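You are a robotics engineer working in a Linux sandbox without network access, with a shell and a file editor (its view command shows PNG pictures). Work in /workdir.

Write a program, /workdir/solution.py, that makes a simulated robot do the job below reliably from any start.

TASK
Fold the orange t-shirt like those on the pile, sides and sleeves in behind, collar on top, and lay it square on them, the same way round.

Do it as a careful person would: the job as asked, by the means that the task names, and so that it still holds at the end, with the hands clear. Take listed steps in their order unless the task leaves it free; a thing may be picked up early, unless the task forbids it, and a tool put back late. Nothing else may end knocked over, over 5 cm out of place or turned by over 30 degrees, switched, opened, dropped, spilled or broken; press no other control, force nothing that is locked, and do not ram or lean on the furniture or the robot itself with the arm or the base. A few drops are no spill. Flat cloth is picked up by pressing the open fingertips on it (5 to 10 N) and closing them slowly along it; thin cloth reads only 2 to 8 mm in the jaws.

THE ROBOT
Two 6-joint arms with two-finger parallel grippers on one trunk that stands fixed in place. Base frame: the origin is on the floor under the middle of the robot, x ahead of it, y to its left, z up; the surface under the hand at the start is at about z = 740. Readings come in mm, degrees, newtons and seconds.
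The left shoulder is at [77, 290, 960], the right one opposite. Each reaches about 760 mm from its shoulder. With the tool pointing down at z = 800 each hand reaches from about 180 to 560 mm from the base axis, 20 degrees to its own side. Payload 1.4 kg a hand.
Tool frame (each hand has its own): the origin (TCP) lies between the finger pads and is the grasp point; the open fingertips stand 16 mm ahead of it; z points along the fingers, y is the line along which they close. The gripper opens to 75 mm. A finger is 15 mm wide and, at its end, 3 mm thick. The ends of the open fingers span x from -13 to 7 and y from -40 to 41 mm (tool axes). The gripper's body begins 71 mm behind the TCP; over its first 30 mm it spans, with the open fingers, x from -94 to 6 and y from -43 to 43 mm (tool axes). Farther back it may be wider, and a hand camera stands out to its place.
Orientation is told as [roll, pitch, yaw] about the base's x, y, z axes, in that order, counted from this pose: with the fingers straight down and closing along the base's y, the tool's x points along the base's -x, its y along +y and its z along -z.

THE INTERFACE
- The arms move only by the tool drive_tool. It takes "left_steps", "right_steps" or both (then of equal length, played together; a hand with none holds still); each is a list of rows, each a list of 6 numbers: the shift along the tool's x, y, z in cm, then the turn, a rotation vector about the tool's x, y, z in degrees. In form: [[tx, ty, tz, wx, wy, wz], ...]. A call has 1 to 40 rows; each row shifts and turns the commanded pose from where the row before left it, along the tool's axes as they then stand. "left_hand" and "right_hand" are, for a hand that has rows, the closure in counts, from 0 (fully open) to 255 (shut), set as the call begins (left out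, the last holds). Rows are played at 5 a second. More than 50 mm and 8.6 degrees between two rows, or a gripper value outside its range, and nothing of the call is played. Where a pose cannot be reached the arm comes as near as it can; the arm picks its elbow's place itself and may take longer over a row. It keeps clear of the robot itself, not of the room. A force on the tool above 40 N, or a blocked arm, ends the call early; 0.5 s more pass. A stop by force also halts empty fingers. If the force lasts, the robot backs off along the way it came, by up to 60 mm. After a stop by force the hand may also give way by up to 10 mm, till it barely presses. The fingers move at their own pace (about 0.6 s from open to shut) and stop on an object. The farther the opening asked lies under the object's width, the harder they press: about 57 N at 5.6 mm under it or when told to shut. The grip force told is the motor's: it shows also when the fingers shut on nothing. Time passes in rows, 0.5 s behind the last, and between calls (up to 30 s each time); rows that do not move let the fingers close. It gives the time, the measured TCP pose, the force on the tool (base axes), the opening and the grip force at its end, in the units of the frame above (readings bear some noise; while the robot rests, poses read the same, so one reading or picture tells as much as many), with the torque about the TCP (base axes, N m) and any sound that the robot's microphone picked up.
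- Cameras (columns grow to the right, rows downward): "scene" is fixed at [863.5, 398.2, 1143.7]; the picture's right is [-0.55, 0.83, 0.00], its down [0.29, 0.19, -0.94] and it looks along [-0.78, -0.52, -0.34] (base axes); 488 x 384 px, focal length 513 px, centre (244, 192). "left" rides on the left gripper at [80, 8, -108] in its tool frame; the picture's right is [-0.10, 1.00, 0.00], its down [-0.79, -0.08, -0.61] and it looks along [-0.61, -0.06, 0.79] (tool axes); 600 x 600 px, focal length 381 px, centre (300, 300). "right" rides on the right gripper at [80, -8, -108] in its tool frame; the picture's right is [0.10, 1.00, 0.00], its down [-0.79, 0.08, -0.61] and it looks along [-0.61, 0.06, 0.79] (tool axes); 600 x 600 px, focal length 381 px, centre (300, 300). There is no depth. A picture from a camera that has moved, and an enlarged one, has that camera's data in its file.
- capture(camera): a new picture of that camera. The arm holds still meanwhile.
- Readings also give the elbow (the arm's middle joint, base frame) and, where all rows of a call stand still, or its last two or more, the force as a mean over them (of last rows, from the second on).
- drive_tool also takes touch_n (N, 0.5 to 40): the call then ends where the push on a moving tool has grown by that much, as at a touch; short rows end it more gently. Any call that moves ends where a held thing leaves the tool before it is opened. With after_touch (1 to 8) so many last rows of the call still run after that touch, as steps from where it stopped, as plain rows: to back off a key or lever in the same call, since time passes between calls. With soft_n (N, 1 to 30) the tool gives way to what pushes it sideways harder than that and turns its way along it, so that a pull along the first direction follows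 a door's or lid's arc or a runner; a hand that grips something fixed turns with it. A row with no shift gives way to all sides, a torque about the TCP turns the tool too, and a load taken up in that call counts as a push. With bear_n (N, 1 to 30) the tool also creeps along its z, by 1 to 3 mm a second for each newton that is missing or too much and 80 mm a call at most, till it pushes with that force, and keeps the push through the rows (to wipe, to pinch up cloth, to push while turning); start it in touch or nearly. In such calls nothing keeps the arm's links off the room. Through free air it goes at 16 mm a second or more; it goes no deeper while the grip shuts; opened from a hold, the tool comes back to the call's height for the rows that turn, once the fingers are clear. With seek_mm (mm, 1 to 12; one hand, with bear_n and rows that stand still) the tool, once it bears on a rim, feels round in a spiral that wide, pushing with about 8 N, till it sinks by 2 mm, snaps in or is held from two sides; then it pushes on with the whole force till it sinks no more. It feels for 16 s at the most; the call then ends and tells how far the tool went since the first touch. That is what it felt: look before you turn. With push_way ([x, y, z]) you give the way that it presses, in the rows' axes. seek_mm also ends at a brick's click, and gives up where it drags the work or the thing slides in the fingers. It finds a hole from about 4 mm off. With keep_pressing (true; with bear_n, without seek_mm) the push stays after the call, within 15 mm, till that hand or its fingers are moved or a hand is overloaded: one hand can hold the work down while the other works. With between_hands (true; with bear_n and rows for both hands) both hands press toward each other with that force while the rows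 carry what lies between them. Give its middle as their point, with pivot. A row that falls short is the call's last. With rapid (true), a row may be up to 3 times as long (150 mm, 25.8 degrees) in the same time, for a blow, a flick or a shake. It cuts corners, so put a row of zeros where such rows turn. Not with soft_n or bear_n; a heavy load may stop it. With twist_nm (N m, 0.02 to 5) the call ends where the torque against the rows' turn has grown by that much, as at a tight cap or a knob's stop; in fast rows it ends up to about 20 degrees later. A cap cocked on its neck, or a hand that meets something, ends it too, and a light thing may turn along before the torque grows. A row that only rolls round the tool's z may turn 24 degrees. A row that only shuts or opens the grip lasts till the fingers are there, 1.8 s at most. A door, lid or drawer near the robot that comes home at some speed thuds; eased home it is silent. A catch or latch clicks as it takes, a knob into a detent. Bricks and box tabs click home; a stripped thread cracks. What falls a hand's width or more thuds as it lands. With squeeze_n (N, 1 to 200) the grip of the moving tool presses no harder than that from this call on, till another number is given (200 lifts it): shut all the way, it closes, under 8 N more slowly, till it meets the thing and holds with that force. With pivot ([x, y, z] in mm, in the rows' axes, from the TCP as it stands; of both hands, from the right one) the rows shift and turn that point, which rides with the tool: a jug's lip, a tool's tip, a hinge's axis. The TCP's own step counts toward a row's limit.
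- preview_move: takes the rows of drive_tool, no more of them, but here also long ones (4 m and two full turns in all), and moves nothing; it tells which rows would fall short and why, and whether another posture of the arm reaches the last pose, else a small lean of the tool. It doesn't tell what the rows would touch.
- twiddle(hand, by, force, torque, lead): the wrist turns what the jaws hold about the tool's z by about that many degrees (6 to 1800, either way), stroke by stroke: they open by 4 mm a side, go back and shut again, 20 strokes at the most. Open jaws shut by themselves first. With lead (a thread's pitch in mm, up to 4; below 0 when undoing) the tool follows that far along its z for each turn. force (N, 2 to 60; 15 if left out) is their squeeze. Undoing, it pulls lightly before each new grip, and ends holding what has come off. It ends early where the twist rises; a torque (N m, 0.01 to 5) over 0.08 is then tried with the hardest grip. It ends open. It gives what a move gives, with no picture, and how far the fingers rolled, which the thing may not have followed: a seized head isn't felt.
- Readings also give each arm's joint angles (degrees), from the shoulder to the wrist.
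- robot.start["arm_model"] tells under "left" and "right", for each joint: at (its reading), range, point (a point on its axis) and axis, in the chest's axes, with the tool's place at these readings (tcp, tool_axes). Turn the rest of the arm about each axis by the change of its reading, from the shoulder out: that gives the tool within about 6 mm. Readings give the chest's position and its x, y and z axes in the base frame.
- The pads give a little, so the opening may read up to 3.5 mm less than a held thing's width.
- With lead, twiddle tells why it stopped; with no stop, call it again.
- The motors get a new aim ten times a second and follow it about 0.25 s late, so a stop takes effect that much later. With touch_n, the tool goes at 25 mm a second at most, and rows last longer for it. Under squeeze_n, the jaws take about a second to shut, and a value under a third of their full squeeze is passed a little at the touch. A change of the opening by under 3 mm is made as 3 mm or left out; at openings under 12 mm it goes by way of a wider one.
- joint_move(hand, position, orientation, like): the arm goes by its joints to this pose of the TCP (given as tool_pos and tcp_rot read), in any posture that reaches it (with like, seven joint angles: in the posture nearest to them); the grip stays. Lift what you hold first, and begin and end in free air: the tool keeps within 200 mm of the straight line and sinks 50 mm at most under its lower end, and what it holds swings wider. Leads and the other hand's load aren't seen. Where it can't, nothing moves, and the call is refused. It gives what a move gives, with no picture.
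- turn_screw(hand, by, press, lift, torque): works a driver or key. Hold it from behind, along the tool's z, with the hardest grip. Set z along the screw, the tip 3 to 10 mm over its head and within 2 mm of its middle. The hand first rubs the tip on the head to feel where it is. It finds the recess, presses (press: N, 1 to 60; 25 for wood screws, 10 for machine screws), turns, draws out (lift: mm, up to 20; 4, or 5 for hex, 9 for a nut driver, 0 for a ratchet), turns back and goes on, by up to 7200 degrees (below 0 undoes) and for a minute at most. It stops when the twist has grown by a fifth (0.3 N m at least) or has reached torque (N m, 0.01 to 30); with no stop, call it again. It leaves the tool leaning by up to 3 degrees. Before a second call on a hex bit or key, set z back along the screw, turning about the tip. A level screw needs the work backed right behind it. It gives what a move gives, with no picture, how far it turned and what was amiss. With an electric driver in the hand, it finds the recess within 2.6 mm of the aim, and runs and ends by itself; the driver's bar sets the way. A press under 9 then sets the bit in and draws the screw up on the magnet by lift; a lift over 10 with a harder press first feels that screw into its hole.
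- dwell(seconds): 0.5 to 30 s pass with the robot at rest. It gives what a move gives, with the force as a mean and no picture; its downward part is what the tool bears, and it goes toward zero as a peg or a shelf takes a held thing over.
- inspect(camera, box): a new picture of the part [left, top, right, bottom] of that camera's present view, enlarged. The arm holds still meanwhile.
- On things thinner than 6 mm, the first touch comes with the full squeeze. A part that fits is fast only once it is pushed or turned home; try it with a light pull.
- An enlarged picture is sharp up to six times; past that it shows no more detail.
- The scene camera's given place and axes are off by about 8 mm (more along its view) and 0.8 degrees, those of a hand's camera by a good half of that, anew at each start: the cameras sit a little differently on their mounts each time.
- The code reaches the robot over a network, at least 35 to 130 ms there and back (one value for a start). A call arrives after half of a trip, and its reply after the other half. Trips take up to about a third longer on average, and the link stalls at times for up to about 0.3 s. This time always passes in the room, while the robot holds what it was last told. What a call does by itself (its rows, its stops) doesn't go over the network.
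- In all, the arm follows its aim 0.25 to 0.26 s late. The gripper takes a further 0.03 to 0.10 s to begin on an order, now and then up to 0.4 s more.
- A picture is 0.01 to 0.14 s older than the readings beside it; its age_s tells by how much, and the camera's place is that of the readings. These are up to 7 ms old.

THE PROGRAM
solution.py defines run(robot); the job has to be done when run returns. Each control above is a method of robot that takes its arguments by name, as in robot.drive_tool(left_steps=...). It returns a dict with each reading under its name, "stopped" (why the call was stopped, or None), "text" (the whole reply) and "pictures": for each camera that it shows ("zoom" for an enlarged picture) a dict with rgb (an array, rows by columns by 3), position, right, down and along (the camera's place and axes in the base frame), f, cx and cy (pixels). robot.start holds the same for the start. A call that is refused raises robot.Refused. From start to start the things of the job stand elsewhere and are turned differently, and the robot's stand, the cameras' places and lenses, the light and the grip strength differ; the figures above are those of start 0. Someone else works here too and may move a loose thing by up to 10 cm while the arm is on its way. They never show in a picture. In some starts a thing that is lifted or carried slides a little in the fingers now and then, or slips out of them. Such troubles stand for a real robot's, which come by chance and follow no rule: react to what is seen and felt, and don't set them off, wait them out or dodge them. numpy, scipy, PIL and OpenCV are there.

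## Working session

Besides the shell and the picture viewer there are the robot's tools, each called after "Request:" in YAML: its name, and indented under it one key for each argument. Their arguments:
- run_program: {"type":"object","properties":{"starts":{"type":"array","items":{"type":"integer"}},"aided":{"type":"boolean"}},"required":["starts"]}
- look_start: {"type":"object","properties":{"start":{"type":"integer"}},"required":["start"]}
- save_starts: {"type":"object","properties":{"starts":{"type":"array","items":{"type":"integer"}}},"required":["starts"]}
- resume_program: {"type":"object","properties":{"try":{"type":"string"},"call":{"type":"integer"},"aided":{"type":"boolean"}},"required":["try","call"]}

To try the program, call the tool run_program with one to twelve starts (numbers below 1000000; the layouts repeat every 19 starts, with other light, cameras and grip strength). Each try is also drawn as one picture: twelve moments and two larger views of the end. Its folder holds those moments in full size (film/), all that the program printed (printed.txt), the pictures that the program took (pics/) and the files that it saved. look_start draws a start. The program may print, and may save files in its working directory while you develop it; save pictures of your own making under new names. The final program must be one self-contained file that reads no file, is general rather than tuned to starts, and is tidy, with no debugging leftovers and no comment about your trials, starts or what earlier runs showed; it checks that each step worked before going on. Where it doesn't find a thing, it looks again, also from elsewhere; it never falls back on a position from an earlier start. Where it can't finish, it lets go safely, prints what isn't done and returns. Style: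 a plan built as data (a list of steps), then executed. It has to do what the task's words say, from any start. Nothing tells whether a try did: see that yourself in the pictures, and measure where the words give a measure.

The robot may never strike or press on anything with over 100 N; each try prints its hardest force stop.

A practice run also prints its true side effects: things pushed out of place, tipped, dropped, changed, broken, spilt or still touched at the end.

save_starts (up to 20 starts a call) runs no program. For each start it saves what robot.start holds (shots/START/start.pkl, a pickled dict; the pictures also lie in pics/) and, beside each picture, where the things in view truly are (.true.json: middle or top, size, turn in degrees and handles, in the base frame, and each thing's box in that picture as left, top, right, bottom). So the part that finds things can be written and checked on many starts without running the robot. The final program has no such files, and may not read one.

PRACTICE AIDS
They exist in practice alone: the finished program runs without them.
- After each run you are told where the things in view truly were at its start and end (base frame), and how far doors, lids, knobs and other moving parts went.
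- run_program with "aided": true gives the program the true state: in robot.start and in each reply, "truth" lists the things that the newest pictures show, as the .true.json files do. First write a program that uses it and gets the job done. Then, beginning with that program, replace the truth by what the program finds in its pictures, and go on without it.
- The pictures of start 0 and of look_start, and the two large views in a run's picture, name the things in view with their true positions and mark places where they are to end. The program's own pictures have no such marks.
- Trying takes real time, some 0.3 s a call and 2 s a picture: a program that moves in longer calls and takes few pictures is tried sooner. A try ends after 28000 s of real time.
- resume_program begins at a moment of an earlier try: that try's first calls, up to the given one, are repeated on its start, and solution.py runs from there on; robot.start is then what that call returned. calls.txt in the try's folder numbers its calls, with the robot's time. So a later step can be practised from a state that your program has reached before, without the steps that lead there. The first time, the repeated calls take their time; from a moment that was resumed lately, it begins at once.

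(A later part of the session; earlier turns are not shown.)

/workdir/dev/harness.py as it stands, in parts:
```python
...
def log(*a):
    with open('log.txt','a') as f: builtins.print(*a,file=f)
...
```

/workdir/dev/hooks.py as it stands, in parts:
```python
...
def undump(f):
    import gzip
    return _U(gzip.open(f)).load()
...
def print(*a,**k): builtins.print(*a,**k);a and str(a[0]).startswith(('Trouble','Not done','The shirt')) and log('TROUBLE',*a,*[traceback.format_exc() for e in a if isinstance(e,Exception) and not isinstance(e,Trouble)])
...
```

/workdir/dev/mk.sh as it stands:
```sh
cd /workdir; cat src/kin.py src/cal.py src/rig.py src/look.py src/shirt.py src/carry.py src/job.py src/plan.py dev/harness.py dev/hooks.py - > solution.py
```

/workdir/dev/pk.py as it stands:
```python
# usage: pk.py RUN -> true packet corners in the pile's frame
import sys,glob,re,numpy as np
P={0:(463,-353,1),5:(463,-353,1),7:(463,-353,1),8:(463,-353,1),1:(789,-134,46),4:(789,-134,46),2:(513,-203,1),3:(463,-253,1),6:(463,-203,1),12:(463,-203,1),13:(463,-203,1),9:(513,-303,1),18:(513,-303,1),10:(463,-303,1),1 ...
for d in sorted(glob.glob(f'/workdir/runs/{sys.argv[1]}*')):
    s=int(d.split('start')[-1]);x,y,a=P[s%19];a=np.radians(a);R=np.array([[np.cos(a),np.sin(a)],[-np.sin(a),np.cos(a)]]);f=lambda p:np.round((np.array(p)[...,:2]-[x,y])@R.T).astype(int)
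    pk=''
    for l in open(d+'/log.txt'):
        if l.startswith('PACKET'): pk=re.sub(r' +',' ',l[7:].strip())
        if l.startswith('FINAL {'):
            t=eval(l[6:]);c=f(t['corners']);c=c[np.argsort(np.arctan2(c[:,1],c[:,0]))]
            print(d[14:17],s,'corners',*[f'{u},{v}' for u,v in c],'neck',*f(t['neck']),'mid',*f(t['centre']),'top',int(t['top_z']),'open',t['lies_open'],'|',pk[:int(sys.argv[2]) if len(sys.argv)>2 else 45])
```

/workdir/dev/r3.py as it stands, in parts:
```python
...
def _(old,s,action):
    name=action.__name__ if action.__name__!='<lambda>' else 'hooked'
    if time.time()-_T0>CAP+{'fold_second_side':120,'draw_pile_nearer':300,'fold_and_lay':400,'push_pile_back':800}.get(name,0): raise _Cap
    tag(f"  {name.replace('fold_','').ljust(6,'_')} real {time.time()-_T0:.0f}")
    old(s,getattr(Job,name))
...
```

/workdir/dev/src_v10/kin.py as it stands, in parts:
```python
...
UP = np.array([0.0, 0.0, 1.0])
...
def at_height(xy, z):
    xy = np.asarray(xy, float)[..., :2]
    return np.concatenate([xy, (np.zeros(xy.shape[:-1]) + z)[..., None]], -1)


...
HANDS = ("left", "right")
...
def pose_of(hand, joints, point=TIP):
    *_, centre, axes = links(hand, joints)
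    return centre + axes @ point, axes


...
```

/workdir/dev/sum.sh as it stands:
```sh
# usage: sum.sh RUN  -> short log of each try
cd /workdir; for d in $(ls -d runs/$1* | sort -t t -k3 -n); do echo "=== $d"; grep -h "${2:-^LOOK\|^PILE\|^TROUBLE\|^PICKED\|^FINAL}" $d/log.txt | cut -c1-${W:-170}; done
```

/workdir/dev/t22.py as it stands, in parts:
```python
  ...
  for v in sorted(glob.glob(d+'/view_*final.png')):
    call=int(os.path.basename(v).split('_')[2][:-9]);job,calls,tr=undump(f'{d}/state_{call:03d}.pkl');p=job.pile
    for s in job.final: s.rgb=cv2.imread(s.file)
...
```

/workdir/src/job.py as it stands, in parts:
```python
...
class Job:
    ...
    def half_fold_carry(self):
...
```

```bash
cd /workdir; W=150 sh dev/sum.sh 040 '^LOOK\|^PILE\|^TROUBLE\|^GOAL\|^DONE' | grep -v "no attribute 'follow'" | sed 's/  */ /g'; python3 dev/pk.py 040 110
```

```text
=== runs/040_start1085
PILE [ 495.2 -220.6] -1.0 [ 2.5 225. -88.7 90. ] 774.7 table 739.3 WORK [500. 130.] 16.0
LOOK 15 find_s mid [500.9 244. ] front 0 print 0.13 open 0.24 top 813.0 held [] band 0
LOOK 29 spread mid [582.6 82.1] front 1 print 0.4 open 0.52 top 790.0 held [None] band 0
LOOK 45 spread mid [458. 92.7] front 0 print 0.08 open 0.75 top 783.0 held [None] band 0
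LOOK 61 spread mid [408.7 127.4] 79 front 1 print 0.99 open 0.8 top 773.0 held [None] band 1 
LOOK 75 first_ mid [491.2 136.1] 13 front 1 print 0.96 open 0.68 top 776.0 held [] band 1 
LOOK 89 spread mid [563.9 118.6] 86 front 1 print 0.98 open 0.91 top 767.0 held [-1] band 1 
LOOK 103 spread mid [438.2 127.8] 87 front 1 print 0.98 open 0.92 top 757.0 held [1] band 1 
LOOK 118 first_ mid [491.9 143.4] 13 front 1 print 0.97 open 0.7 top 764.0 held [] band 1 
LOOK 129 second mid [486.9 129.9] 13 front 1 print 0.97 open 0.45 top 764.0 held [] band 1 
TROUBLE The shirt lies folded on the pile.
=== runs/040_start1087
PILE [ 780.1 -140.3] 47.0 [ 2.5 224. -94. 92.3] 775.2 table 739.8 WORK [490. 150.] 16.0
LOOK 15 find_s mid [508.3 198.8] front 1 print 0.21 open 0.24 top 813.0 held [] band 0
LOOK 34 spread mid [557.7 173.4] front 0 print 0.12 open 0.67 top 779.0 held [None] band 0
LOOK 48 spread mid [578.1 184. ] 4 front 1 print 0.81 open 0.72 top 773.0 held [None] band 0 
LOOK 62 spread mid [561.9 194.6] 80 front 1 print 0.85 open 0.76 top 783.0 held [-1] band 0 
LOOK 80 spread mid [432.3 267.5] 73 front 1 print 0.88 open 0.77 top 774.0 held [1] band 0 
LOOK 93 spread mid [440.4 156. ] 22 front 1 print 0.98 open 0.86 top 766.0 held [0] band 1 
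LOOK 109 spread mid [546.5 132.1] 73 front 1 print 0.99 open 0.8 top 783.0 held [-1] band 0 
LOOK 126 spread mid [418.2 253. ] 68 front 1 print 0.99 open 0.87 top 767.0 held [1] band 1 
LOOK 137 first_ mid [492. 163.] 15 front 1 print 0.93 open 0.71 top 765.0 held [] band 1 
LOOK 148 second mid [506. 151.4] 15 front 1 print 0.93 open 0.5 top 769.0 held [] band 1 
GOAL [ 631.9 -136.5]
PILEAT drawn [ 644.5 -132.3] 49.5 margin 25 off [-132.4 4.1]
LOOK 188 find_s mid [526.7 59.8] front 1 print 0.37 open 0.26 top 812.0 held [] band 0
LOOK 207 spread mid [312. 269.5] front 1 print 0.34 open 0.31 top 808.0 held [None] band 0
LOOK 221 spread mid [593.8 200. ] front 1 print 0.53 open 0.54 top 783.0 held [None] band 0
LOOK 238 spread mid [463. 204.] front 0 print 0.04 open 0.9 top 768.0 held [None] band 0
LOOK 255 spread mid [371. 246.9] -104 front 1 print 0.87 open 0.77 top 773.0 held [None] band 1 
LOOK 270 first_ mid [500.3 235.4] -112 front 1 print 0.86 open 0.92 top 769.0 held [None] band 1 
DONE capped
=== runs/040_start1093
PILE [ 455.8 -293.2] 2.0 [ 2.5 224.5 -90. 91.3] 779.9 table 742.9 WORK [470. 110.] 16.0
LOOK 15 find_s mid [494.5 64.1] front 0 print 0.07 open 0.24 top 813.0 held [] band 0
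LOOK 37 spread mid [376.1 100.1] 149 front 1 print 0.68 open 0.6 top 785.0 held [None] band 0 
LOOK 51 spread mid [630.4 74.8] 86 front 1 print 0.88 open 0.64 top 780.0 held [-1] band 0 
LOOK 65 spread mid [423.4 112.7] 83 front 1 print 0.98 open 0.85 top 786.0 held [1] band 0 
LOOK 79 spread mid [457.7 37.8] 19 front 1 print 0.98 open 0.86 top 774.0 held [0] band 1 
LOOK 93 spread mid [582.5 96.3] 81 front 1 print 0.92 open 0.86 top 767.0 held [-1] band 1 
LOOK 107 first_ mid [467.6 121.1] 14 front 1 print 0.97 open 0.74 top 763.0 held [] band 1 
LOOK 118 second mid [466.7 105.3] 11 front 1 print 0.98 open 0.47 top 768.0 held [] band 1 
TROUBLE The shirt lies folded on the pile.
=== runs/040_start1094
TROUBLE Trouble: the pile is not to be seen
PILE [ 137.5 -576.8] -43.0 [ 2.5 202.5 -91. 94.3] 776.7 table 741.7 WORK [ 530. -130.] -24.0
LOOK 71 find_s mid [ 397.9 -330. ] front 0 print 0.13 open 0.24 top 813.0 held [] band 0
LOOK 90 spread mid [ 611.7 -177.2] -128 front 1 print 0.99 open 0.62 top 776.0 held [None] band 0 
LOOK 104 spread mid [ 591.8 -202.8] front 1 print 0.58 open 0.59 top 787.0 held [1] band 0
LOOK 126 spread mid [ 486.7 -278.1] -124 front 1 print 0.89 open 0.72 top 773.0 held [None] band 0 
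LOOK 140 spread mid [ 391.5 -314. ] -60 front 1 print 0.98 open 0.77 top 775.0 held [-1] band 1 
LOOK 163 spread mid [ 550.4 -210.9] -76 front 1 print 0.98 open 0.9 top 764.0 held [1] band 1 
LOOK 177 first_ mid [ 534.9 -148.9] -25 front 1 print 0.96 open 0.71 top 769.0 held [] band 1 
LOOK 188 second mid [ 548.1 -144.5] -25 front 1 print 0.95 open 0.48 top 771.0 held [] band 1 
GOAL [ 353.2 -309.7]
PILE [ 267.9 -410.7] -35.5 [ 2.5 224.5 -157.3 75.3] 776.3 table 741.3 WORK [ 520. -140.] -24.0
PILEAT drawn [ 267.9 -410.7] -35.5 margin -28 off [134.7 164. ]
TROUBLE Trouble: the pile is not to be seen
=== runs/040_start1098
PILE [611.8 104.1] 46.0 [ 6.5 225. -88.3 89.7] 778.9 table 741.1 WORK [510. 180.] 16.0
LOOK 18 find_s mid [291.8 454.4] front 0 print 0.04 open 0.24 top 813.0 held [] band 0
GOAL [646.8 -90.9]
PILEAT drawn [655.3 -93.1] 43.5 margin 41 off [ 43.5 -197.2]
LOOK 36 spread mid [439.1 266.3] -31 front 1 print 0.97 open 0.46 top 773.0 held [] band 0 
LOOK 56 spread mid [244.8 146.8] 26 front 1 print 0.95 open 0.45 top 773.0 held [0] band 0 
LOOK 80 spread mid [359.2 274. ] front 0 print 0.23 open 0.67 top 782.0 held [0] band 0
LOOK 96 spread mid [434.5 258.3] -39 front 1 print 0.99 open 0.81 top 774.0 held [None] band 0 
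LOOK 118 spread mid [576.5 251.9] 53 front 1 print 0.96 open 0.7 top 773.0 held [-1] band 0 
LOOK 135 spread mid [407.5 283.4] 63 front 1 print 0.98 open 0.83 top 781.0 held [1] band 0 
LOOK 152 spread mid [424.1 176. ] 3 front 1 print 0.98 open 0.72 top 772.0 held [0] band 0 
LOOK 169 spread mid [530.5 170.8] 69 front 1 print 0.98 open 0.7 top 778.0 held [-1] band 0 
LOOK 182 spread mid [426.4 277.5] 70 front 1 print 0.99 open 0.78 top 769.0 held [1] band 0 
LOOK 201 spread mid [453.9 206.7] 5 front 1 print 0.97 open 0.83 top 764.0 held [0] band 1 
LOOK 215 spread mid [522.3 195.9] 72 front 1 print 0.99 open 0.78 top 778.0 held [-1] band 0 
LOOK 230 spread mid [423.5 302.3] 68 front 1 print 0.99 open 0.84 top 766.0 held [1] band 1 
LOOK 241 first_ mid [522. 172.1] 16 front 1 print 0.96 open 0.68 top 791.0 held [] band 1 
LOOK 266 spread mid [434.2 251.6] 7 front 1 print 0.84 open 0.66 top 786.0 held [0] band 0 
DONE capped
=== runs/040_start1100
PILE [ 720.3 -189.3] 49.5 [ 4. 225. -92. 91.] 775.6 table 738.4 WORK [460. 130.] 24.0
LOOK 15 find_s mid [399.7 104.5] front 0 print 0.06 open 0.24 top 813.0 held [] band 0
LOOK 30 spread mid [404.5 129.2] 136 front 1 print 0.88 open 0.59 top 782.0 held [None] band 0 
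LOOK 48 spread mid [550.6 131.2] 80 front 1 print 0.96 open 0.76 top 773.0 held [-1] band 0 
LOOK 66 spread mid [407.5 160. ] 82 front 1 print 0.98 open 0.81 top 771.0 held [1] band 1 
LOOK 78 first_ mid [443.3 132.3] 24 front 1 print 0.92 open 0.62 top 779.0 held [] band 1 
LOOK 93 spread mid [569.9 184.6] 88 front 1 print 0.98 open 0.83 top 771.0 held [-1] band 1 
LOOK 115 spread mid [422.2 152.3] 76 front 1 print 0.99 open 0.86 top 766.0 held [1] band 1 
LOOK 126 first_ mid [439.7 128.5] 23 front 1 print 0.92 open 0.65 top 772.0 held [] band 1 
LOOK 143 spread mid [541.3 176. ] 85 front 1 print 0.98 open 0.9 top 767.0 held [-1] band 1 
LOOK 165 spread mid [412.2 165.6] 81 front 1 print 0.99 open 0.91 top 763.0 held [1] band 1 
LOOK 176 first_ mid [442.1 138.4] 25 front 1 print 0.96 open 0.69 top 787.0 held [] band 1 
LOOK 193 spread mid [551.7 193.8] 83 front 1 print 0.99 open 0.91 top 770.0 held [-1] band 1 
LOOK 210 spread mid [414.1 189. ] 80 front 1 print 0.99 open 0.94 top 768.0 held [1] band 1 
LOOK 222 first_ mid [448.3 131.2] 24 front 1 print 0.97 open 0.71 top 767.0 held [] band 1 
LOOK 233 second mid [457.6 120. ] 23 front 1 print 0.97 open 0.5 top 762.0 held [] band 1 
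GOAL [ 634.7 -130.6]
PILEAT drawn [ 646.7 -123.6] 51.5 margin 26 off [-73. 57.]
PILEAT pushed [ 705.5 -176.2] 48.5 margin -48 off [-14.2 4.4]
TROUBLE The shirt lies folded on the pile.
040 1085 corners -113,-68 88,-91 102,92 -113,87 neck 101 -13 mid -18 5 top 819 open 0.27 | 0.57 rise 35 [-8.5 -1.1] -5.5 out 10 collar/right [10.2 4.6] fold/left [8.1 2.1]
040 1087 corners -14,-6 -15,167 -211,172 -221,23 neck -5 73 mid -121 95 top 831 open 0.27 | 1.24 rise 35 [ 9. -20.4] -7.0 out 23 collar/right [-8.2 19.1] fold/left [23.3 2.7]
040 1093 corners -110,-74 99,-64 86,102 -116,92 neck 88 -2 mid -20 8 top 825 open 0.25 | 0.62 rise 37 [-5.8 -0.2] 1.5 out 12 collar/right [ 1.4 -1.9] fold/left [ 6.5 12.1]
040 1100 corners 59,-10 75,166 -131,178 -138,28 neck 71 79 mid -39 91 top 825 open 0.27 | 1.1 rise 40 [10.9 -8.2] -6.0 out 22 collar/right [-8.2 22. ] fold/left [21.7 2.9]
040 1100 corners -141,-46 53,-96 81,77 -122,105 neck 71 -8 mid -37 11 top 825 open 0.27 | 1.23 rise 40 [10.6 -8.4] -7.0 out 25 collar/right [-6.9 24.7] fold/left [20.7 6.6]
```

```bash
cd /workdir/dev; ROWS=1 python3 views.py 040 150 13 'view_*spread*,view_*first*,view_*second*,view_*final*'; cat views.py
```

```text
# usage: views.py RUN size cols [pattern] [starts]
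from u import *
run,S,C=sys.argv[1],int(sys.argv[2]),int(sys.argv[3]);pat=sys.argv[4] if len(sys.argv)>4 else 'view_*'
ims=[]
for d in sorted(glob.glob(f'/workdir/runs/{run}*'),key=lambda s:int(s.split('start')[-1].split('_')[0])):
    st=d.split('start')[-1]
    if len(sys.argv)>5 and st not in sys.argv[5].split(','): continue
    fs=sorted(f for p in pat.split(',') for f in glob.glob(d+'/'+p))
    for f in fs:
        im=cv2.imread(f)[:,:,::-1];k=S/max(im.shape[:2]);im=np.ascontiguousarray(cv2.resize(im,None,fx=k,fy=k,interpolation=cv2.INTER_AREA))
        cv2.putText(im,st+':'+os.path.basename(f)[5:-4],(3,12),0,.4,(255,255,255),1);ims.append(im)
    if os.environ.get('ROWS'):
        while len(ims)%C: ims.append(ims[0]*0)
tile(ims,C)
```

View /workdir/pics/a.png

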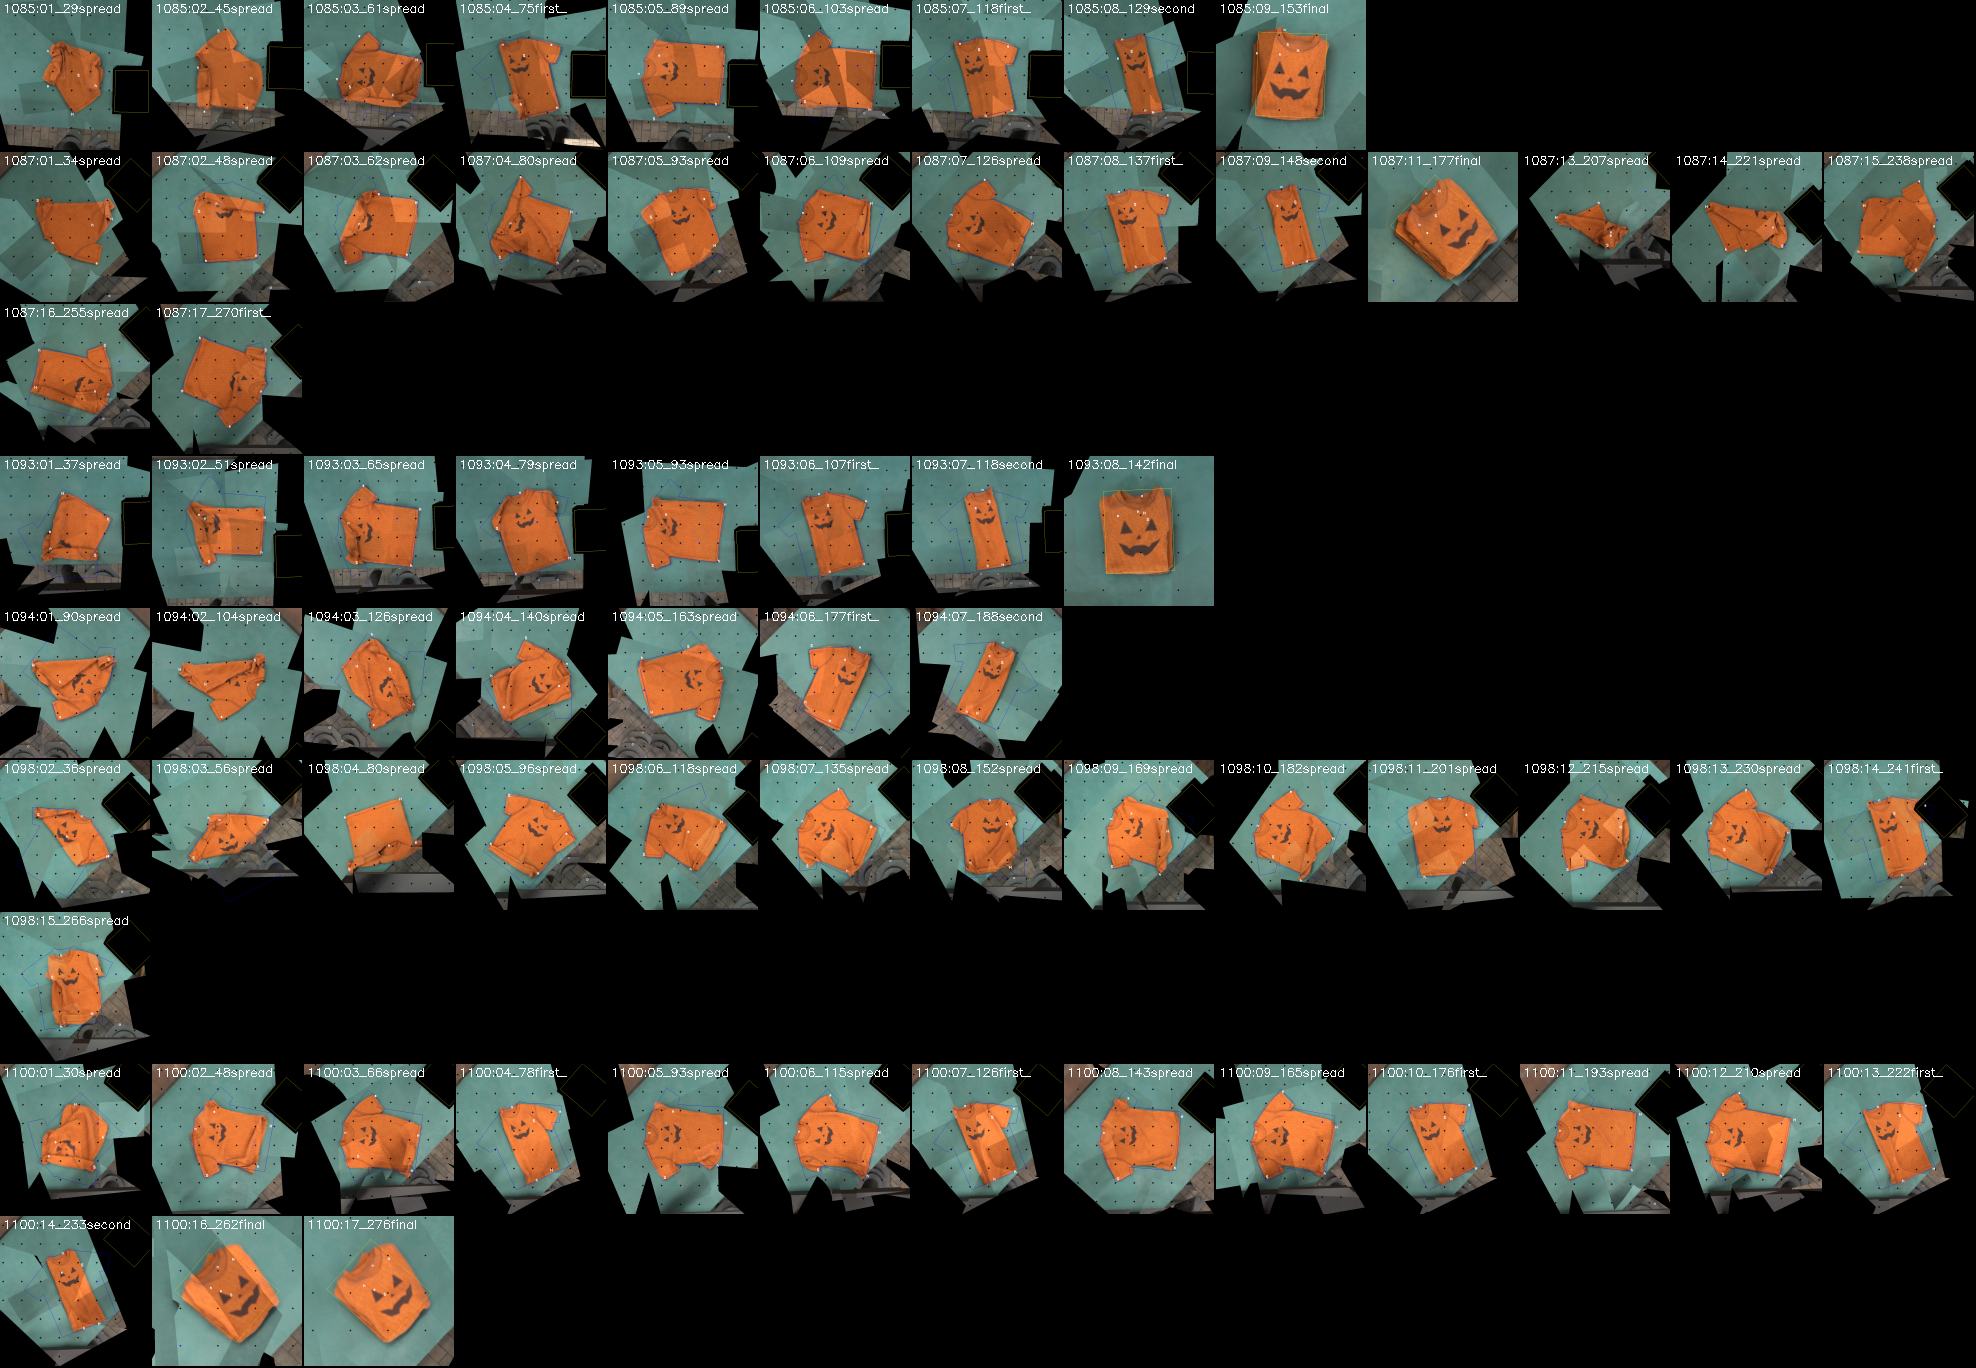

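```bash
cd /workdir; for r in 040_start1087 040_start1100 039_start1065 038_start1049 040_start1093 040_start1085; do echo == $r; grep -A32 "^##   and_lay" runs/$r/log.txt | sed -n '/^CARRY/,/^PACKET/p' | grep -v "^PINCH" | sed 's/real [0-9]* sim [0-9.]* //; s/  */ /g; s/\[ /[/g' | awk 'NR<=10 || /PICKED/ || f {print} /PICKED/ {f=1}' | cut -c1-175; done
```

```text
== 040_start1087
CARRY cost 40.3 [(1, ('left', 'right'))]
 [485 201 741 -90 44] [511 103 741 90 44]
 [484 204 851 -75 55] [512 100 851 97 62]
 [484 206 1006 -75 67] [512 98 1006 92 75]
 [667 -22 1046 -46 75] [750 -95 1046 56 96]
 [667 -22 1024 -46 75] [750 -95 1024 56 96]
 [670 -19 998 -46 75] [753 -92 998 56 96]
 [613 -82 918 -43 62] [696 -156 918 62 86]
 [564 -138 842 -42 55] [647 -212 842 63 67]
 [539 -166 804 -42 55] [622 -240 804 63 67]
PICKED [5.1, 5.3]
167 | l11 [484 201 1001 -76 67] miss [0 4 5] F [0.1 -1.4 -1.6] w 4.8 | r11 [507 103 997 93 74] miss [5 -5 9] F [1.9 2.2 -1.1] w 5.3
168 | l13 [668 -22 1025 -46 75] miss [-1 0 -1] F [-0.1 -0.5 -0.4] w 4.8 | r13 [742 -84 1020 59 95] miss [8 -11 3] F [-0.2 0.2 0.5] w 5.1
169 | l12 [552 -175 816 -42 58] miss [-8 5 -14] F [0.5 1.1 0.8] w 4.8 | r12 [617 -237 807 65 68] miss [8 -8 1] F [1. 1.1 0. ] w 5.1
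170 | l1 [550 -175 815 -42 57] miss [-7 4 -12] F [-0.1 0.2 0.5] w 23.9 | r1 [619 -240 805 64 68] miss [6 -6 2] F [1.4 -0.1 -0.4] w 23.9
171 | l3 [525 -197 858 -42 56] miss [-3 2 -1] F [-1.2 1.8 0. ] w 23.9 | r3 [600 -272 857 63 67] miss [4 2 5] F [0.2 0. -1.2] w 23.9
172 | l15 [440 41 1186 64 -23] miss [-1 3 1] F [1.8 0.1 1.8] w 74.8 | r15 [453 -182 1190 139 -29] miss [-3 1 1] F [-0.8 -0.1 -2.2] w 74.8
175 | l8 [541 54 999 92 -31] miss [1 2 2] F [-0.5 0.3 -0.1] w 74.8 | r8 [416 -7 1183 154 -34] miss [-4 -1 2] F [0.5 0.6 -0.2] w 74.8
PACKET 1.24 rise 35 [9. -20.4] -7.0 out 23 collar/right [-8.2 19.1] fold/left [23.3 2.7]
CARRY cost 0.5 [(1, ('right',))]
 [604 -107 790 15 31]
 [604 -107 850 15 31]
178 | l19 [135 498 1063 70 25] miss [-3 -1 -2] F [0.9 0.3 1.5] w 39.8 | r19 [605 -107 846 15 31] miss [-1 0 -1] F [1.4 1.9 1.2] w 39.8
== 040_start1100
CARRY cost 37.7 [(1, ('left', 'right'))]
 [429 167 739 -67 44] [470 69 739 113 44]
 [428 170 849 -67 55] [471 66 849 98 55]
 [427 171 1004 -67 67] [472 64 1004 102 80]
 [664 -12 1043 -39 80] [753 -86 1043 49 96]
 [664 -12 1021 -35 75] [753 -86 1021 49 96]
 [666 -9 995 -35 75] [756 -82 995 49 96]
 [612 -74 915 -42 62] [702 -148 915 45 96]
 [564 -132 839 -48 62] [654 -206 839 68 75]
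 [541 -161 801 -39 55] [630 -234 801 65 67]
PICKED [6.5, 5.0]
252 | l11 [426 167 999 -68 67] miss [2 4 5] F [0.7 -1.6 -1.9] w 6.5 | r11 [466 69 999 103 80] miss [6 -5 4] F [1.3 2.5 0.2] w 5.0
253 | l15 [662 -13 1014 -36 75] miss [1 1 7] F [-0.6 1.6 -0.7] w 6.5 | r15 [749 -79 1020 52 96] miss [4 -7 1] F [2.1 0.2 0.2] w 5.0
254 | l14 [551 -165 815 -40 57] miss [-6 4 -7] F [-0.8 1.3 -0.3] w 6.2 | r14 [629 -232 804 67 68] miss [3 -7 -2] F [-3.1 2.7 0.3] w 4.8
255 | l1 [548 -163 810 -40 55] miss [-3 2 -2] F [-1.5 1.9 0.4] w 24.2 | r1 [629 -238 804 66 68] miss [3 -1 -3] F [-1.4 0.6 0.4] w 23.8
256 | l3 [526 -189 862 -40 56] miss [-2 3 1] F [0.7 -0.8 -0.5] w 24.2 | r3 [610 -267 851 65 67] miss [2 3 6] F [0.5 0.1 -0.3] w 23.8
257 | l17 [398 81 1274 43 -17] miss [1 1 -3] F [2.1 -1. 2.3] w 75.0 | r17 [447 -139 1159 148 -37] miss [0 1 0] F [0.4 -1. -2. ] w 74.5
260 | l8 [459 152 1148 101 -43] miss [-1 1 3] F [-2.1 0.2 -0.9] w 75.0 | r8 [471 -144 1210 133 -14] miss [-1 0 1] F [1.3 1.3 2.6] w 74.5
PACKET 1.1 rise 40 [10.9 -8.2] -6.0 out 22 collar/right [-8.2 22. ] fold/left [21.7 2.9]
== 039_start1065
CARRY cost 35.9 [(1, ('left', 'right'))]
 [468 191 741 -75 44] [493 94 741 105 44]
 [467 194 851 -75 55] [494 91 851 105 67]
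 [466 196 1006 -75 67] [494 89 1006 100 67]
 [666 -23 1046 -46 75] [747 -98 1046 48 96]
 [666 -23 1024 -46 75] [747 -98 1024 48 96]
 [669 -20 998 -46 75] [750 -95 998 48 96]
 [611 -82 918 -43 67] [692 -158 918 72 75]
 [560 -137 842 -49 62] [641 -212 842 62 55]
 [535 -164 804 -43 55] [616 -240 804 77 55]
PICKED [6.5, 4.9]
110 | l10 [466 196 1001 -76 67] miss [0 0 5] F [-0.1 -1.2 -1.3] w 6.5 | r10 [490 92 997 100 66] miss [5 -3 9] F [2.2 1.9 1. ] w 4.9
111 | l15 [666 -21 1024 -47 75] miss [0 -1 0] F [2.1 -0.3 0.5] w 6.1 | r15 [743 -93 1020 51 95] miss [4 -6 4] F [-0.9 1.1 1.1] w 4.6
112 | l16 [540 -168 812 -43 56] miss [-3 1 -8] F [-1.4 1.9 1.2] w 6.1 | r16 [616 -239 808 77 55] miss [2 -4 0] F [-4.8 1.6 -0.3] w 4.6
113 | l1 [537 -166 809 -43 56] miss [0 -1 -5] F [-1.4 1.7 0.2] w 24.3 | r1 [617 -241 809 77 55] miss [1 -3 -1] F [-2.6 0.9 0.2] w 24.3
114 | l3 [518 -191 864 -43 56] miss [-3 0 -5] F [-1.1 1.4 -0.5] w 24.3 | r3 [591 -268 854 77 67] miss [5 1 9] F [0.5 -1.3 -0.7] w 24.3
115 | l14 [523 -5 1157 62 -30] miss [-4 0 5] F [1.8 -0.9 1. ] w 74.9 | r14 [493 -305 1220 111 -1] miss [0 1 1] F [2.2 0. 2.7] w 74.9
118 | l7 [563 170 1134 108 -46] miss [-1 -3 1] F [-0.4 0.6 -0.6] w 74.9 | r7 [410 -42 1185 143 -32] miss [2 1 3] F [-0.5 -0.5 -1.5] w 74.9
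PACKET 1.03 rise 37 [2.5 -9.9] -4.5 out 21 collar/right [-4. 15.4] fold/left [20.6 12. ]
== 038_start1049
CARRY cost 35.8 [(1, ('left', 'right'))]
 [468 199 740 -78 44] [490 94 740 102 44]
 [467 202 850 -78 55] [490 91 850 102 55]
 [467 204 1005 -63 55] [491 89 1005 102 80]
 [670 -25 1044 -46 75] [756 -105 1044 47 96]
 [670 -25 1022 -46 75] [756 -105 1022 47 96]
 [673 -22 996 -46 75] [758 -102 996 48 96]
 [615 -84 916 -43 62] [700 -164 916 61 86]
 [564 -139 840 -43 55] [649 -219 840 62 67]
 [539 -166 802 -43 55] [624 -246 802 62 55]
PICKED [5.6, 5.3]
132 | l10 [465 199 1007 -64 56] miss [2 5 -2] F [0.3 -0.4 -0.5] w 5.6 | r10 [486 92 999 102 79] miss [4 -3 6] F [3.2 3. 0.2] w 5.2
133 | l16 [669 -25 1022 -46 75] miss [1 0 0] F [1.7 -0.2 1.3] w 5.5 | r16 [750 -98 1025 50 96] miss [6 -6 -2] F [-0.2 -0.1 1.2] w 5.0
134 | l15 [546 -172 813 -43 56] miss [-4 3 -10] F [1.7 -1.4 0.2] w 5.5 | r15 [624 -243 804 63 56] miss [4 -6 -4] F [-3.1 2.2 2.3] w 4.9
135 | l1 [544 -170 808 -43 56] miss [-2 2 -6] F [1. -0.3 0.3] w 24.5 | r1 [624 -246 803 63 55] miss [3 -4 -3] F [-0.6 0.6 0.3] w 23.9
136 | l2 [542 -169 855 -43 55] miss [0 0 2] F [0. 0.7 -0.8] w 24.5 | r2 [624 -253 850 62 55] miss [3 3 5] F [0. 0.4 -0.2] w 23.9
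137 | l16 [427 110 1224 63 -32] miss [-2 1 -2] F [0.6 -0.2 1.7] w 74.5 | r16 [458 -172 1135 142 -31] miss [0 0 1] F [-0.4 -0.8 -0.8] w 75.0
140 | l5 [495 144 1079 86 -39] miss [2 0 1] F [-2.4 -0.6 -0.7] w 74.5 | r5 [351 -42 1226 170 -39] miss [0 3 1] F [-0.3 -0.2 -0.5] w 75.0
PACKET 0.76 rise 37 [-6.8 -7.2] -2.5 out 15 collar/right [-0.4 14.6] fold/left [15.3 5.1]
== 040_start1093
CARRY cost 25.3 [(1, ('right',)), (4, ('left',))]
 [440 147 742 -79 44] [456 62 753 -79 -30]
 [439 150 852 -79 55] [457 59 852 -79 -45]
 [439 152 1007 -79 67] [457 57 1007 -79 -62]
 [557 -242 1046 -79 86] [561 -339 1046 -118 -62]
 [557 -242 1024 -77 80] [561 -339 1024 -106 -61]
 [561 -242 998 -77 80] [565 -339 998 -106 -61]
 [476 -246 918 -88 67] [480 -343 918 -102 -45]
 [401 -249 842 -87 55] [405 -346 842 -88 -30]
 [364 -251 804 -88 44] [368 -348 804 -88 -30]
PICKED [6.5, 6.8]
132 | l10 [436 147 1006 -80 67] miss [3 5 1] F [0.3 -1.9 -1. ] w 6.5 | r10 [452 63 1003 -78 -62] miss [5 -6 4] F [1.8 2.6 0.3] w 6.8
133 | l20 [551 -246 1024 -77 80] miss [5 4 0] F [-2.3 1.3 -1.4] w 6.5 | r20 [559 -331 1023 -105 -61] miss [2 -8 1] F [0.5 2.1 0.8] w 6.5
134 | l12 [373 -253 811 -87 45] miss [-4 0 -7] F [-1.7 3. 0.2] w 6.5 | r12 [375 -348 804 -88 -31] miss [-5 -2 1] F [2.5 -0.5 0.1] w 6.5
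135 | l1 [370 -251 808 -87 44] miss [-1 -1 -4] F [-1.6 2.4 0.1] w 24.5 | r1 [371 -348 803 -88 -30] miss [-2 -2 2] F [0.7 -0.1 -0.2] w 24.5
136 | l3 [338 -256 865 -88 44] miss [-1 2 -6] F [-1.8 3.3 -0.3] w 24.5 | r3 [337 -350 856 -88 -30] miss [1 -1 4] F [1. -2. -1.] w 24.5
137 | l11 [296 -53 1245 -134 9] miss [2 0 1] F [0.5 -0.2 2.1] w 75.0 | r11 [336 -441 1117 -145 -36] miss [0 0 3] F [0.2 0.2 -0.3] w 75.0
140 | l3 [288 -56 1230 -158 -23] miss [1 -1 0] F [0.1 0. -0.6] w 75.0 | r3 [360 -350 1175 -138 -36] miss [-4 -1 4] F [-1. -0.5 -1. ] w 75.0
PACKET 0.62 rise 37 [-5.8 -0.2] 1.5 out 12 collar/right [1.4 -1.9] fold/left [6.5 12.1]
== 040_start1085
CARRY cost 22.8 [(1, ('right',)), (4, ('left',))]
 [461 169 738 -77 44] [482 81 749 -77 -30]
 [460 172 848 -77 55] [483 78 848 -77 -45]
 [460 174 1003 -77 67] [483 76 1003 -77 -62]
 [595 -184 1041 -66 80] [591 -285 1041 -110 -61]
 [595 -184 1019 -66 80] [591 -285 1019 -110 -61]
 [599 -184 993 -66 80] [595 -285 993 -110 -61]
 [514 -181 913 -77 67] [510 -282 913 -107 -45]
 [439 -179 837 -92 55] [435 -280 837 -92 -30]
 [402 -177 799 -92 44] [398 -278 799 -92 -30]
PICKED [6.0, 6.2]
143 | l10 [459 172 1001 -77 67] miss [1 2 2] F [1.8 -1.2 -0.1] w 6.0 | r10 [479 81 996 -76 -62] miss [5 -5 7] F [0.3 2.1 -0.4] w 6.2
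144 | l17 [589 -188 1019 -68 79] miss [6 4 0] F [-0.2 -0.5 0.3] w 6.0 | r17 [589 -281 1013 -110 -61] miss [2 -4 6] F [2.7 -0.3 0.6] w 6.2
145 | l13 [409 -177 805 -92 44] miss [-2 0 -6] F [-0.2 0.4 -0.1] w 6.0 | r13 [401 -276 803 -92 -31] miss [0 -2 2] F [1.4 0.3 0.1] w 6.2
146 | l1 [409 -177 805 -92 44] miss [-1 0 -5] F [-0.3 0.3 0.5] w 23.9 | r1 [399 -277 804 -92 -30] miss [1 -1 2] F [1.2 -0. -0.4] w 24.2
147 | l3 [373 -174 849 -92 44] miss [2 -2 5] F [-2.1 1.3 -1.4] w 23.9 | r3 [368 -280 859 -92 -30] miss [1 3 1] F [1.9 -1.2 0.4] w 24.2
148 | l12 [401 -80 1211 -169 -21] miss [0 1 1] F [-1.1 -0.3 -2.4] w 75.0 | r12 [370 -359 1159 -133 -30] miss [0 -2 2] F [0. 0.2 -0.4] w 75.0
151 | l3 [434 -92 1097 -159 -14] miss [0 -2 -1] F [-0.8 0.7 -0.4] w 75.0 | r3 [364 -316 1211 -136 -38] miss [1 -1 3] F [-0.1 -0.5 -1.7] w 75.0
PACKET 0.57 rise 35 [-8.5 -1.1] -5.5 out 10 collar/right [10.2 4.6] fold/left [8.1 2.1]
```

```bash
cd /workdir; grep -A22 "^GOAL" runs/040_start1094/log.txt | head -24 | sed 's/real [0-9]* sim [0-9.]* //; s/  */ /g; s/\[ /[/g' | cut -c1-200; cd dev; python3 views.py 040 400 4 'view_*slid*,view_*final*' 1094,1100,1087,1098
```

```text
GOAL [353.2 -309.7]
192 | l20 [131 495 1061 70 25] miss [0 2 0] F [-0.7 0.8 0.3] w 0.0 | r20 [172 -536 889 -94 0] miss [0 2 -1] F [1. -0.4 0.7] w 0.0
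193 | r7 [170 -536 779 -94 0] miss [-1 9 -11] F [0.2 -1.2 3.9] w 0.0
194 | r36 [391 -260 767 -93 0] miss [1 2 -1] F [-1.4 0.3 0. ] w 0.0
195 | r4 [396 -263 886 -94 0] miss [0 -1 1] F [-0.8 -0.1 -1.4] w 0.0
196 | l14 [322 137 1238 101 -55] miss [-3 1 3] F [-0.4 0.4 -0.2] w 74.7 | r14 [337 -346 1095 -127 -24] miss [0 0 0] F [0.2 0. -1.5] w 74.9
199 | l8 [302 34 1273 85 -58] miss [0 3 0] F [-1.8 -0.2 -2.6] w 74.7 | r8 [210 -510 1061 -184 -21] miss [0 -3 -3] F [0.1 -0.3 0.8] w 74.9
202 | l5 [209 -124 1274 57 -54] miss [0 5 -3] F [-1.5 1.3 -3.2] w 74.7 | r5 [152 -563 1087 -189 -13] miss [0 1 2] F [0.2 -0.4 -0.3] w 74.9
205 | l40 [348 199 1150 -126 -25] miss [2 3 -1] F [0.7 -1. 1.4] w 74.7 | r40 [347 -302 1135 111 -28] miss [0 1 3] F [-0.3 -0.6 -2. ] w 74.9
206 | l5 [355 224 1159 -147 -39] miss [1 3 -1] F [0.6 -2.1 2. ] w 74.7 | r5 [358 -226 1154 147 -38] miss [-2 -1 4] F [1. 0. -1.2] w 74.9
209 | l6 [403 277 1090 -133 -32] miss [0 2 0] F [0.3 0.1 1.8] w 74.7 | r6 [287 -30 1187 175 -28] miss [0 1 3] F [0.5 -1.4 -0.3] w 74.9
212 | l8 [281 101 1255 -167 -31] miss [-1 0 -2] F [1.3 0.1 -0.8] w 74.7 | r8 [369 -276 1120 128 -38] miss [0 -4 3] F [0.4 0.4 0.7] w 74.9
215 | l4 [240 -50 1252 -173 -7] miss [2 3 0] F [-0.6 0.9 -1.2] w 74.7 | r4 [304 -361 1057 106 -16] miss [-1 0 0] F [0.6 0. 1.3] w 74.9
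PILE [267.9 -410.7] -35.5 [2.5 224.5 -157.3 75.3] 776.3 table 741.3 WORK [520. -140.] -24.0
PILEAT drawn [267.9 -410.7] -35.5 margin -28 off [134.7 164. ]
## draw_pile_nearer real 1442
218 | l3 [241 -107 1176 -183 -10] miss [0 2 -2] F [0.6 -0.7 1.6] w 74.7 | r3 [306 -403 1059 87 -14] miss [0 -2 1] F [0.1 0.5 -1. ] w 74.9
221 | l10 [353 224 1159 -148 -38] miss [3 3 -2] F [0.1 -0.3 1.5] w 74.7 | r10 [357 -225 1153 147 -38] miss [-1 -2 4] F [-0.2 -0.4 -1.4] w 74.9
224 | l7 [401 275 1085 -130 -32] miss [2 1 3] F [-1.5 0.5 -1.5] w 74.7 | r7 [221 -94 1221 172 -25] miss [0 0 -2] F [0.6 -0.4 -1.7] w 74.9
227 | l9 [283 96 1248 -160 -21] miss [0 2 -3] F [-0.3 -0.5 1.3] w 74.7 | r9 [426 -256 1107 132 -35] miss [0 -1 1] F [-1.2 -0.3 -1.1] w 74.9
230 | l29 [249 -10 1274 61 -50] miss [0 2 1] F [-1.8 -0.3 -1.5] w 74.7 | r29 [290 -406 1033 84 -14] miss [1 0 -1] F [1.2 -0.3 0.8] w 74.9
233 | l10 [412 104 1250 96 -45] miss [2 2 -2] F [0.3 -0.5 0. ] w 74.7 | r10 [353 -76 1131 149 -34] miss [1 1 3] F [-1.1 -1.5 -0.8] w 74.9
236 | l28 [291 495 1072 -86 -38] miss [1 4 -1] F [1.4 -0.1 1. ] w 74.7 | r28 [272 53 1295 178 -5] miss [-3 -4 6] F [0.3 -1.2 -2.3] w 74.9
```

View /workdir/pics/a.png

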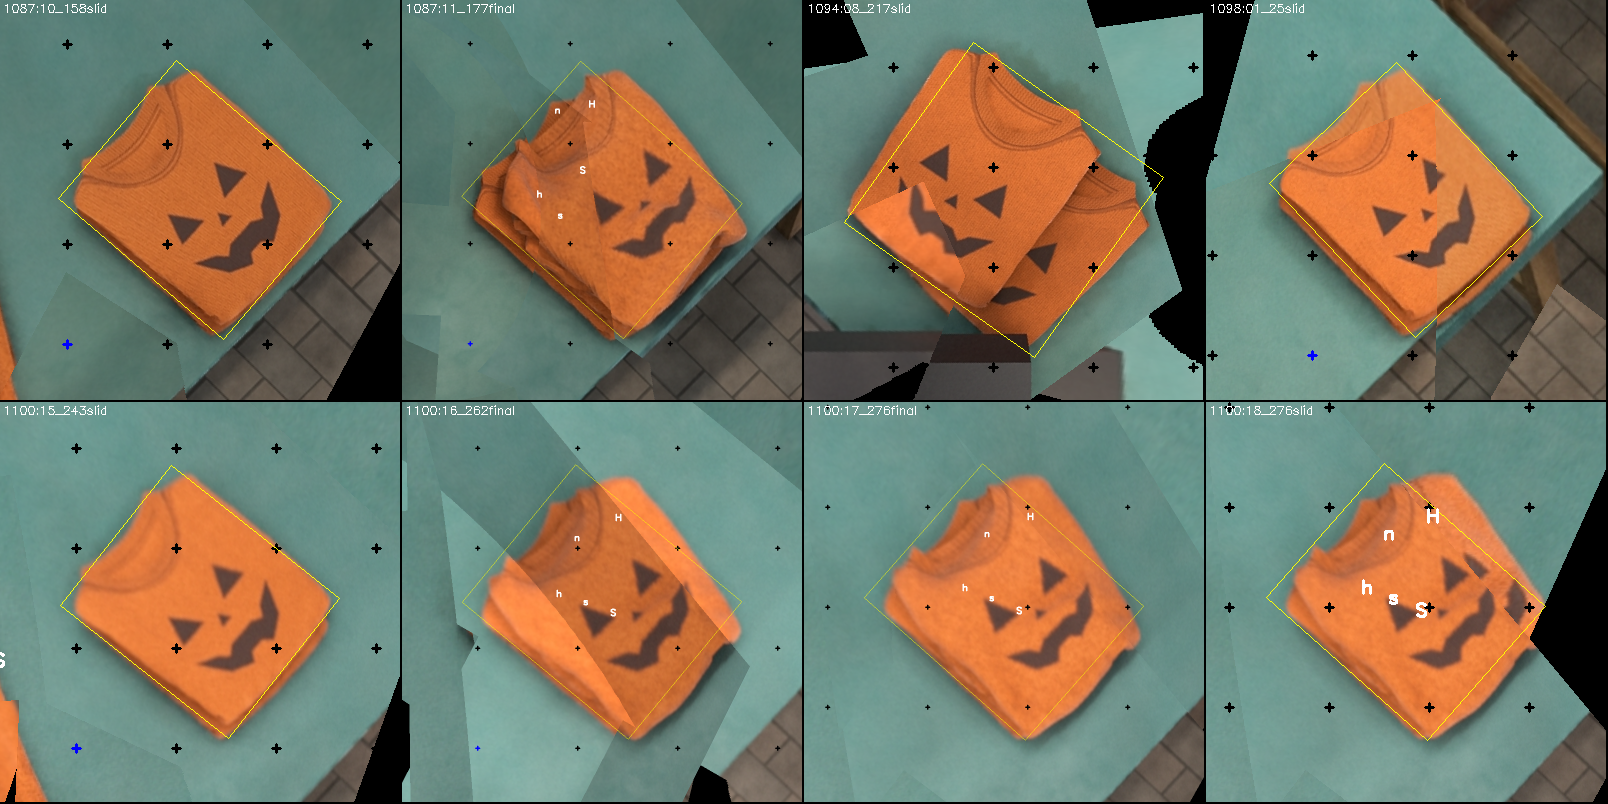

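```bash
cd /workdir; sh dev/mk.sh </dev/null; cat > dev/t41.py <<'EOF'
from fake import *
import sys,glob,re
for d in sorted(sum([glob.glob(f'/workdir/runs/{r}*') for r in sys.argv[1:]],[])):
    fs=sorted(glob.glob(d+'/view_*final*'))
    if not fs: continue
    call=int(re.search(r'_(\d+)final',fs[0])[1]);pk=[l for l in open(d+'/log.txt') if l.startswith('PACKET')][0]
    try:
        job=undump(f'{d}/state_{call:03d}.pkl')[0];job.shirt=job.strip;c=job.half_fold_carry()
    except Exception as e: print(d,e);continue
    R=np.r_[at_height(job.pile.frame.axes,0),[UP]];o=''
    for h in HANDS:
        t=c.tracks[h];a0=pose_of(h,t[c.marks[0] if h in c.pinches[-1][1] else 1])[1]
        dn=a0.T@-UP;rd=a0.T@at_height(job.strip.frame.left,0)
        for k in (5,8):
            a=pose_of(h,t[c.marks[k]])[1];o+=f' {h[0]}{k} d{np.round(10*R@a@dn).astype(int)} r{np.round(10*R@a@rd).astype(int)}'
    print(d[14:],round(float(c.cost)),o,'\n      ',re.sub(' +',' ',pk.strip()),flush=True)
EOF
cd dev; python3 t41.py 038 039 040
```

```text
038_start1045 27  l5 d[-6 -4 -7] r[ 1  8 -6] l8 d[  0  -2 -10] r[ 0 10 -2] r5 d[-6  5 -7] r[-2  7  7] r8 d[  0   3 -10] r[ 0 10  3] 
       PACKET 0.9 rise 38 [ 0.9 -4.6] -6.5 out 18 collar/right [-4.4 10.6] fold/left [ 6.7 17.9]
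038_start1046 31  l5 d[ 0 -5 -9] r[ 1  9 -5] l8 d[  0  -2 -10] r[ 0 10 -2] r5 d[-8 -2 -5] r[-5  7  5] r8 d[  0   0 -10] r[-9  5  0] 
       PACKET 0.86 rise 41 [-1.7 -9.2] -2.5 out 17 collar/right [ 1. 17.2] fold/left [ 9.9 11.6]
038_start1048 22  l5 d[-2 -6 -8] r[ 2  8 -6] l8 d[  0   0 -10] r[ 0 10  0] r5 d[-5  6 -7] r[0 8 7] r8 d[  0   3 -10] r[ 0 10  3] 
       PACKET 0.78 rise 32 [-0. -2.6] -1.0 out 11 collar/right [-3.5 5.7] fold/left [10.5 0.5]
038_start1049 36  l5 d[ 0 -5 -9] r[ 0  9 -5] l8 d[  0  -2 -10] r[ 0 10 -2] r5 d[-9 -4 -2] r[-5  8  4] r8 d[ -2   0 -10] r[-9  3  2] 
       PACKET 0.76 rise 37 [-6.8 -7.2] -2.5 out 15 collar/right [-0.4 14.6] fold/left [15.3 5.1]
038_start1055 22  l5 d[-4 -5 -7] r[-1  8 -5] l8 d[  0   0 -10] r[ 0 10  0] r5 d[-5  4 -8] r[-1  9  5] r8 d[  0   0 -10] r[ 0 10  0] 
       PACKET 1.18 rise 46 [14.2 1.1] 0.5 out 11 collar/right [-12.5 -1.3] fold/left [ 6.7 11.3]
038_start1062 40  l5 d[ 0 -5 -9] r[ 0  9 -5] l8 d[ 3 -3 -9] r[ 0 10 -3] r5 d[-8 -3 -5] r[-6  6  5] r8 d[-4  1 -9] r[-9  2  4] 
       PACKET 1.31 rise 40 [ 6.8 -0.2] -3.0 out 26 collar/right [-6.8 26.2] fold/left [12.1 13.3]
039_start1064 27  l5 d[-6 -5 -7] r[ 1  8 -6] l8 d[  0  -2 -10] r[ 0 10 -2] r5 d[-6  5 -7] r[-2  7  7] r8 d[  0   3 -10] r[ 0 10  3] 
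       PACKET 1.0 rise 36 [ 8.8 -0.2] 2.0 out 16 collar/right [-1.5 15.8] fold/left [9.2 3.3]
039_start1065 36  l5 d[ 0 -5 -9] r[ 0  9 -5] l8 d[  0  -2 -10] r[ 0 10 -2] r5 d[-9 -4 -2] r[-5  8  4] r8 d[ -2   1 -10] r[-9  5  2] 
       PACKET 1.03 rise 37 [ 2.5 -9.9] -4.5 out 21 collar/right [-4. 15.4] fold/left [20.6 12. ]
039_start1066 23  l5 d[-5 -4 -7] r[ 1  8 -5] l8 d[  0   0 -10] r[ 0 10  0] r5 d[-5  6 -7] r[0 8 7] r8 d[  0   3 -10] r[ 0 10  3] 
       PACKET 0.79 rise 37 [-19.1 17.5] 0.0 out 16 collar/right [12.1 -0.8] fold/left [ 7.2 15.7]
039_start1074 23  l5 d[-2 -6 -8] r[ 2  8 -6] l8 d[  0   0 -10] r[ 0 10  0] r5 d[-7  4 -6] r[1 9 4] r8 d[  0   3 -10] r[ 0 10  3] 
       PACKET 1.6 rise 41 [10.3 -5.2] 8.0 out 18 collar/right [-9.7 5. ] fold/left [18.4 17.1]
039_start1080 32  l5 d[-5 -5 -7] r[ 1  8 -6] l8 d[  0  -2 -10] r[ 0 10 -2] r5 d[-5  2 -9] r[-2  9  3] r8 d[  0  -1 -10] r[ 0 10 -1] 
       PACKET 0.53 rise 34 [-9.2 -8.1] 2.5 out 11 collar/right [10.5 6.8] fold/left [6.7 1.3]
040_start1085 23  l5 d[-5 -4 -7] r[ 1  8 -5] l8 d[  0   0 -10] r[ 0 10  0] r5 d[-5  6 -7] r[0 8 7] r8 d[  0   3 -10] r[ 0 10  3] 
       PACKET 0.57 rise 35 [-8.5 -1.1] -5.5 out 10 collar/right [10.2 4.6] fold/left [8.1 2.1]
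040_start1087 40  l5 d[ 0 -5 -9] r[ 2  8 -5] l8 d[  0  -2 -10] r[ 3  9 -2] r5 d[-9 -3 -4] r[-5  8  4] r8 d[-4  1 -9] r[-8  5  4] 
       PACKET 1.24 rise 35 [ 9. -20.4] -7.0 out 23 collar/right [-8.2 19.1] fold/left [23.3 2.7]
040_start1093 25  l5 d[-4 -5 -7] r[-1  8 -5] l8 d[  0   0 -10] r[ 0 10  0] r5 d[-5  6 -7] r[0 8 7] r8 d[  0   3 -10] r[ 0 10  3] 
       PACKET 0.62 rise 37 [-5.8 -0.2] 1.5 out 12 collar/right [ 1.4 -1.9] fold/left [ 6.5 12.1]
040_start1100 38  l5 d[ 0 -5 -9] r[ 1  9 -5] l8 d[  0  -2 -10] r[ 0 10 -2] r5 d[-9 -5 -2] r[-5  8  4] r8 d[-4  1 -9] r[-9  2  4] 
       PACKET 1.1 rise 40 [10.9 -8.2] -6.0 out 22 collar/right [-8.2 22. ] fold/left [21.7 2.9]
```

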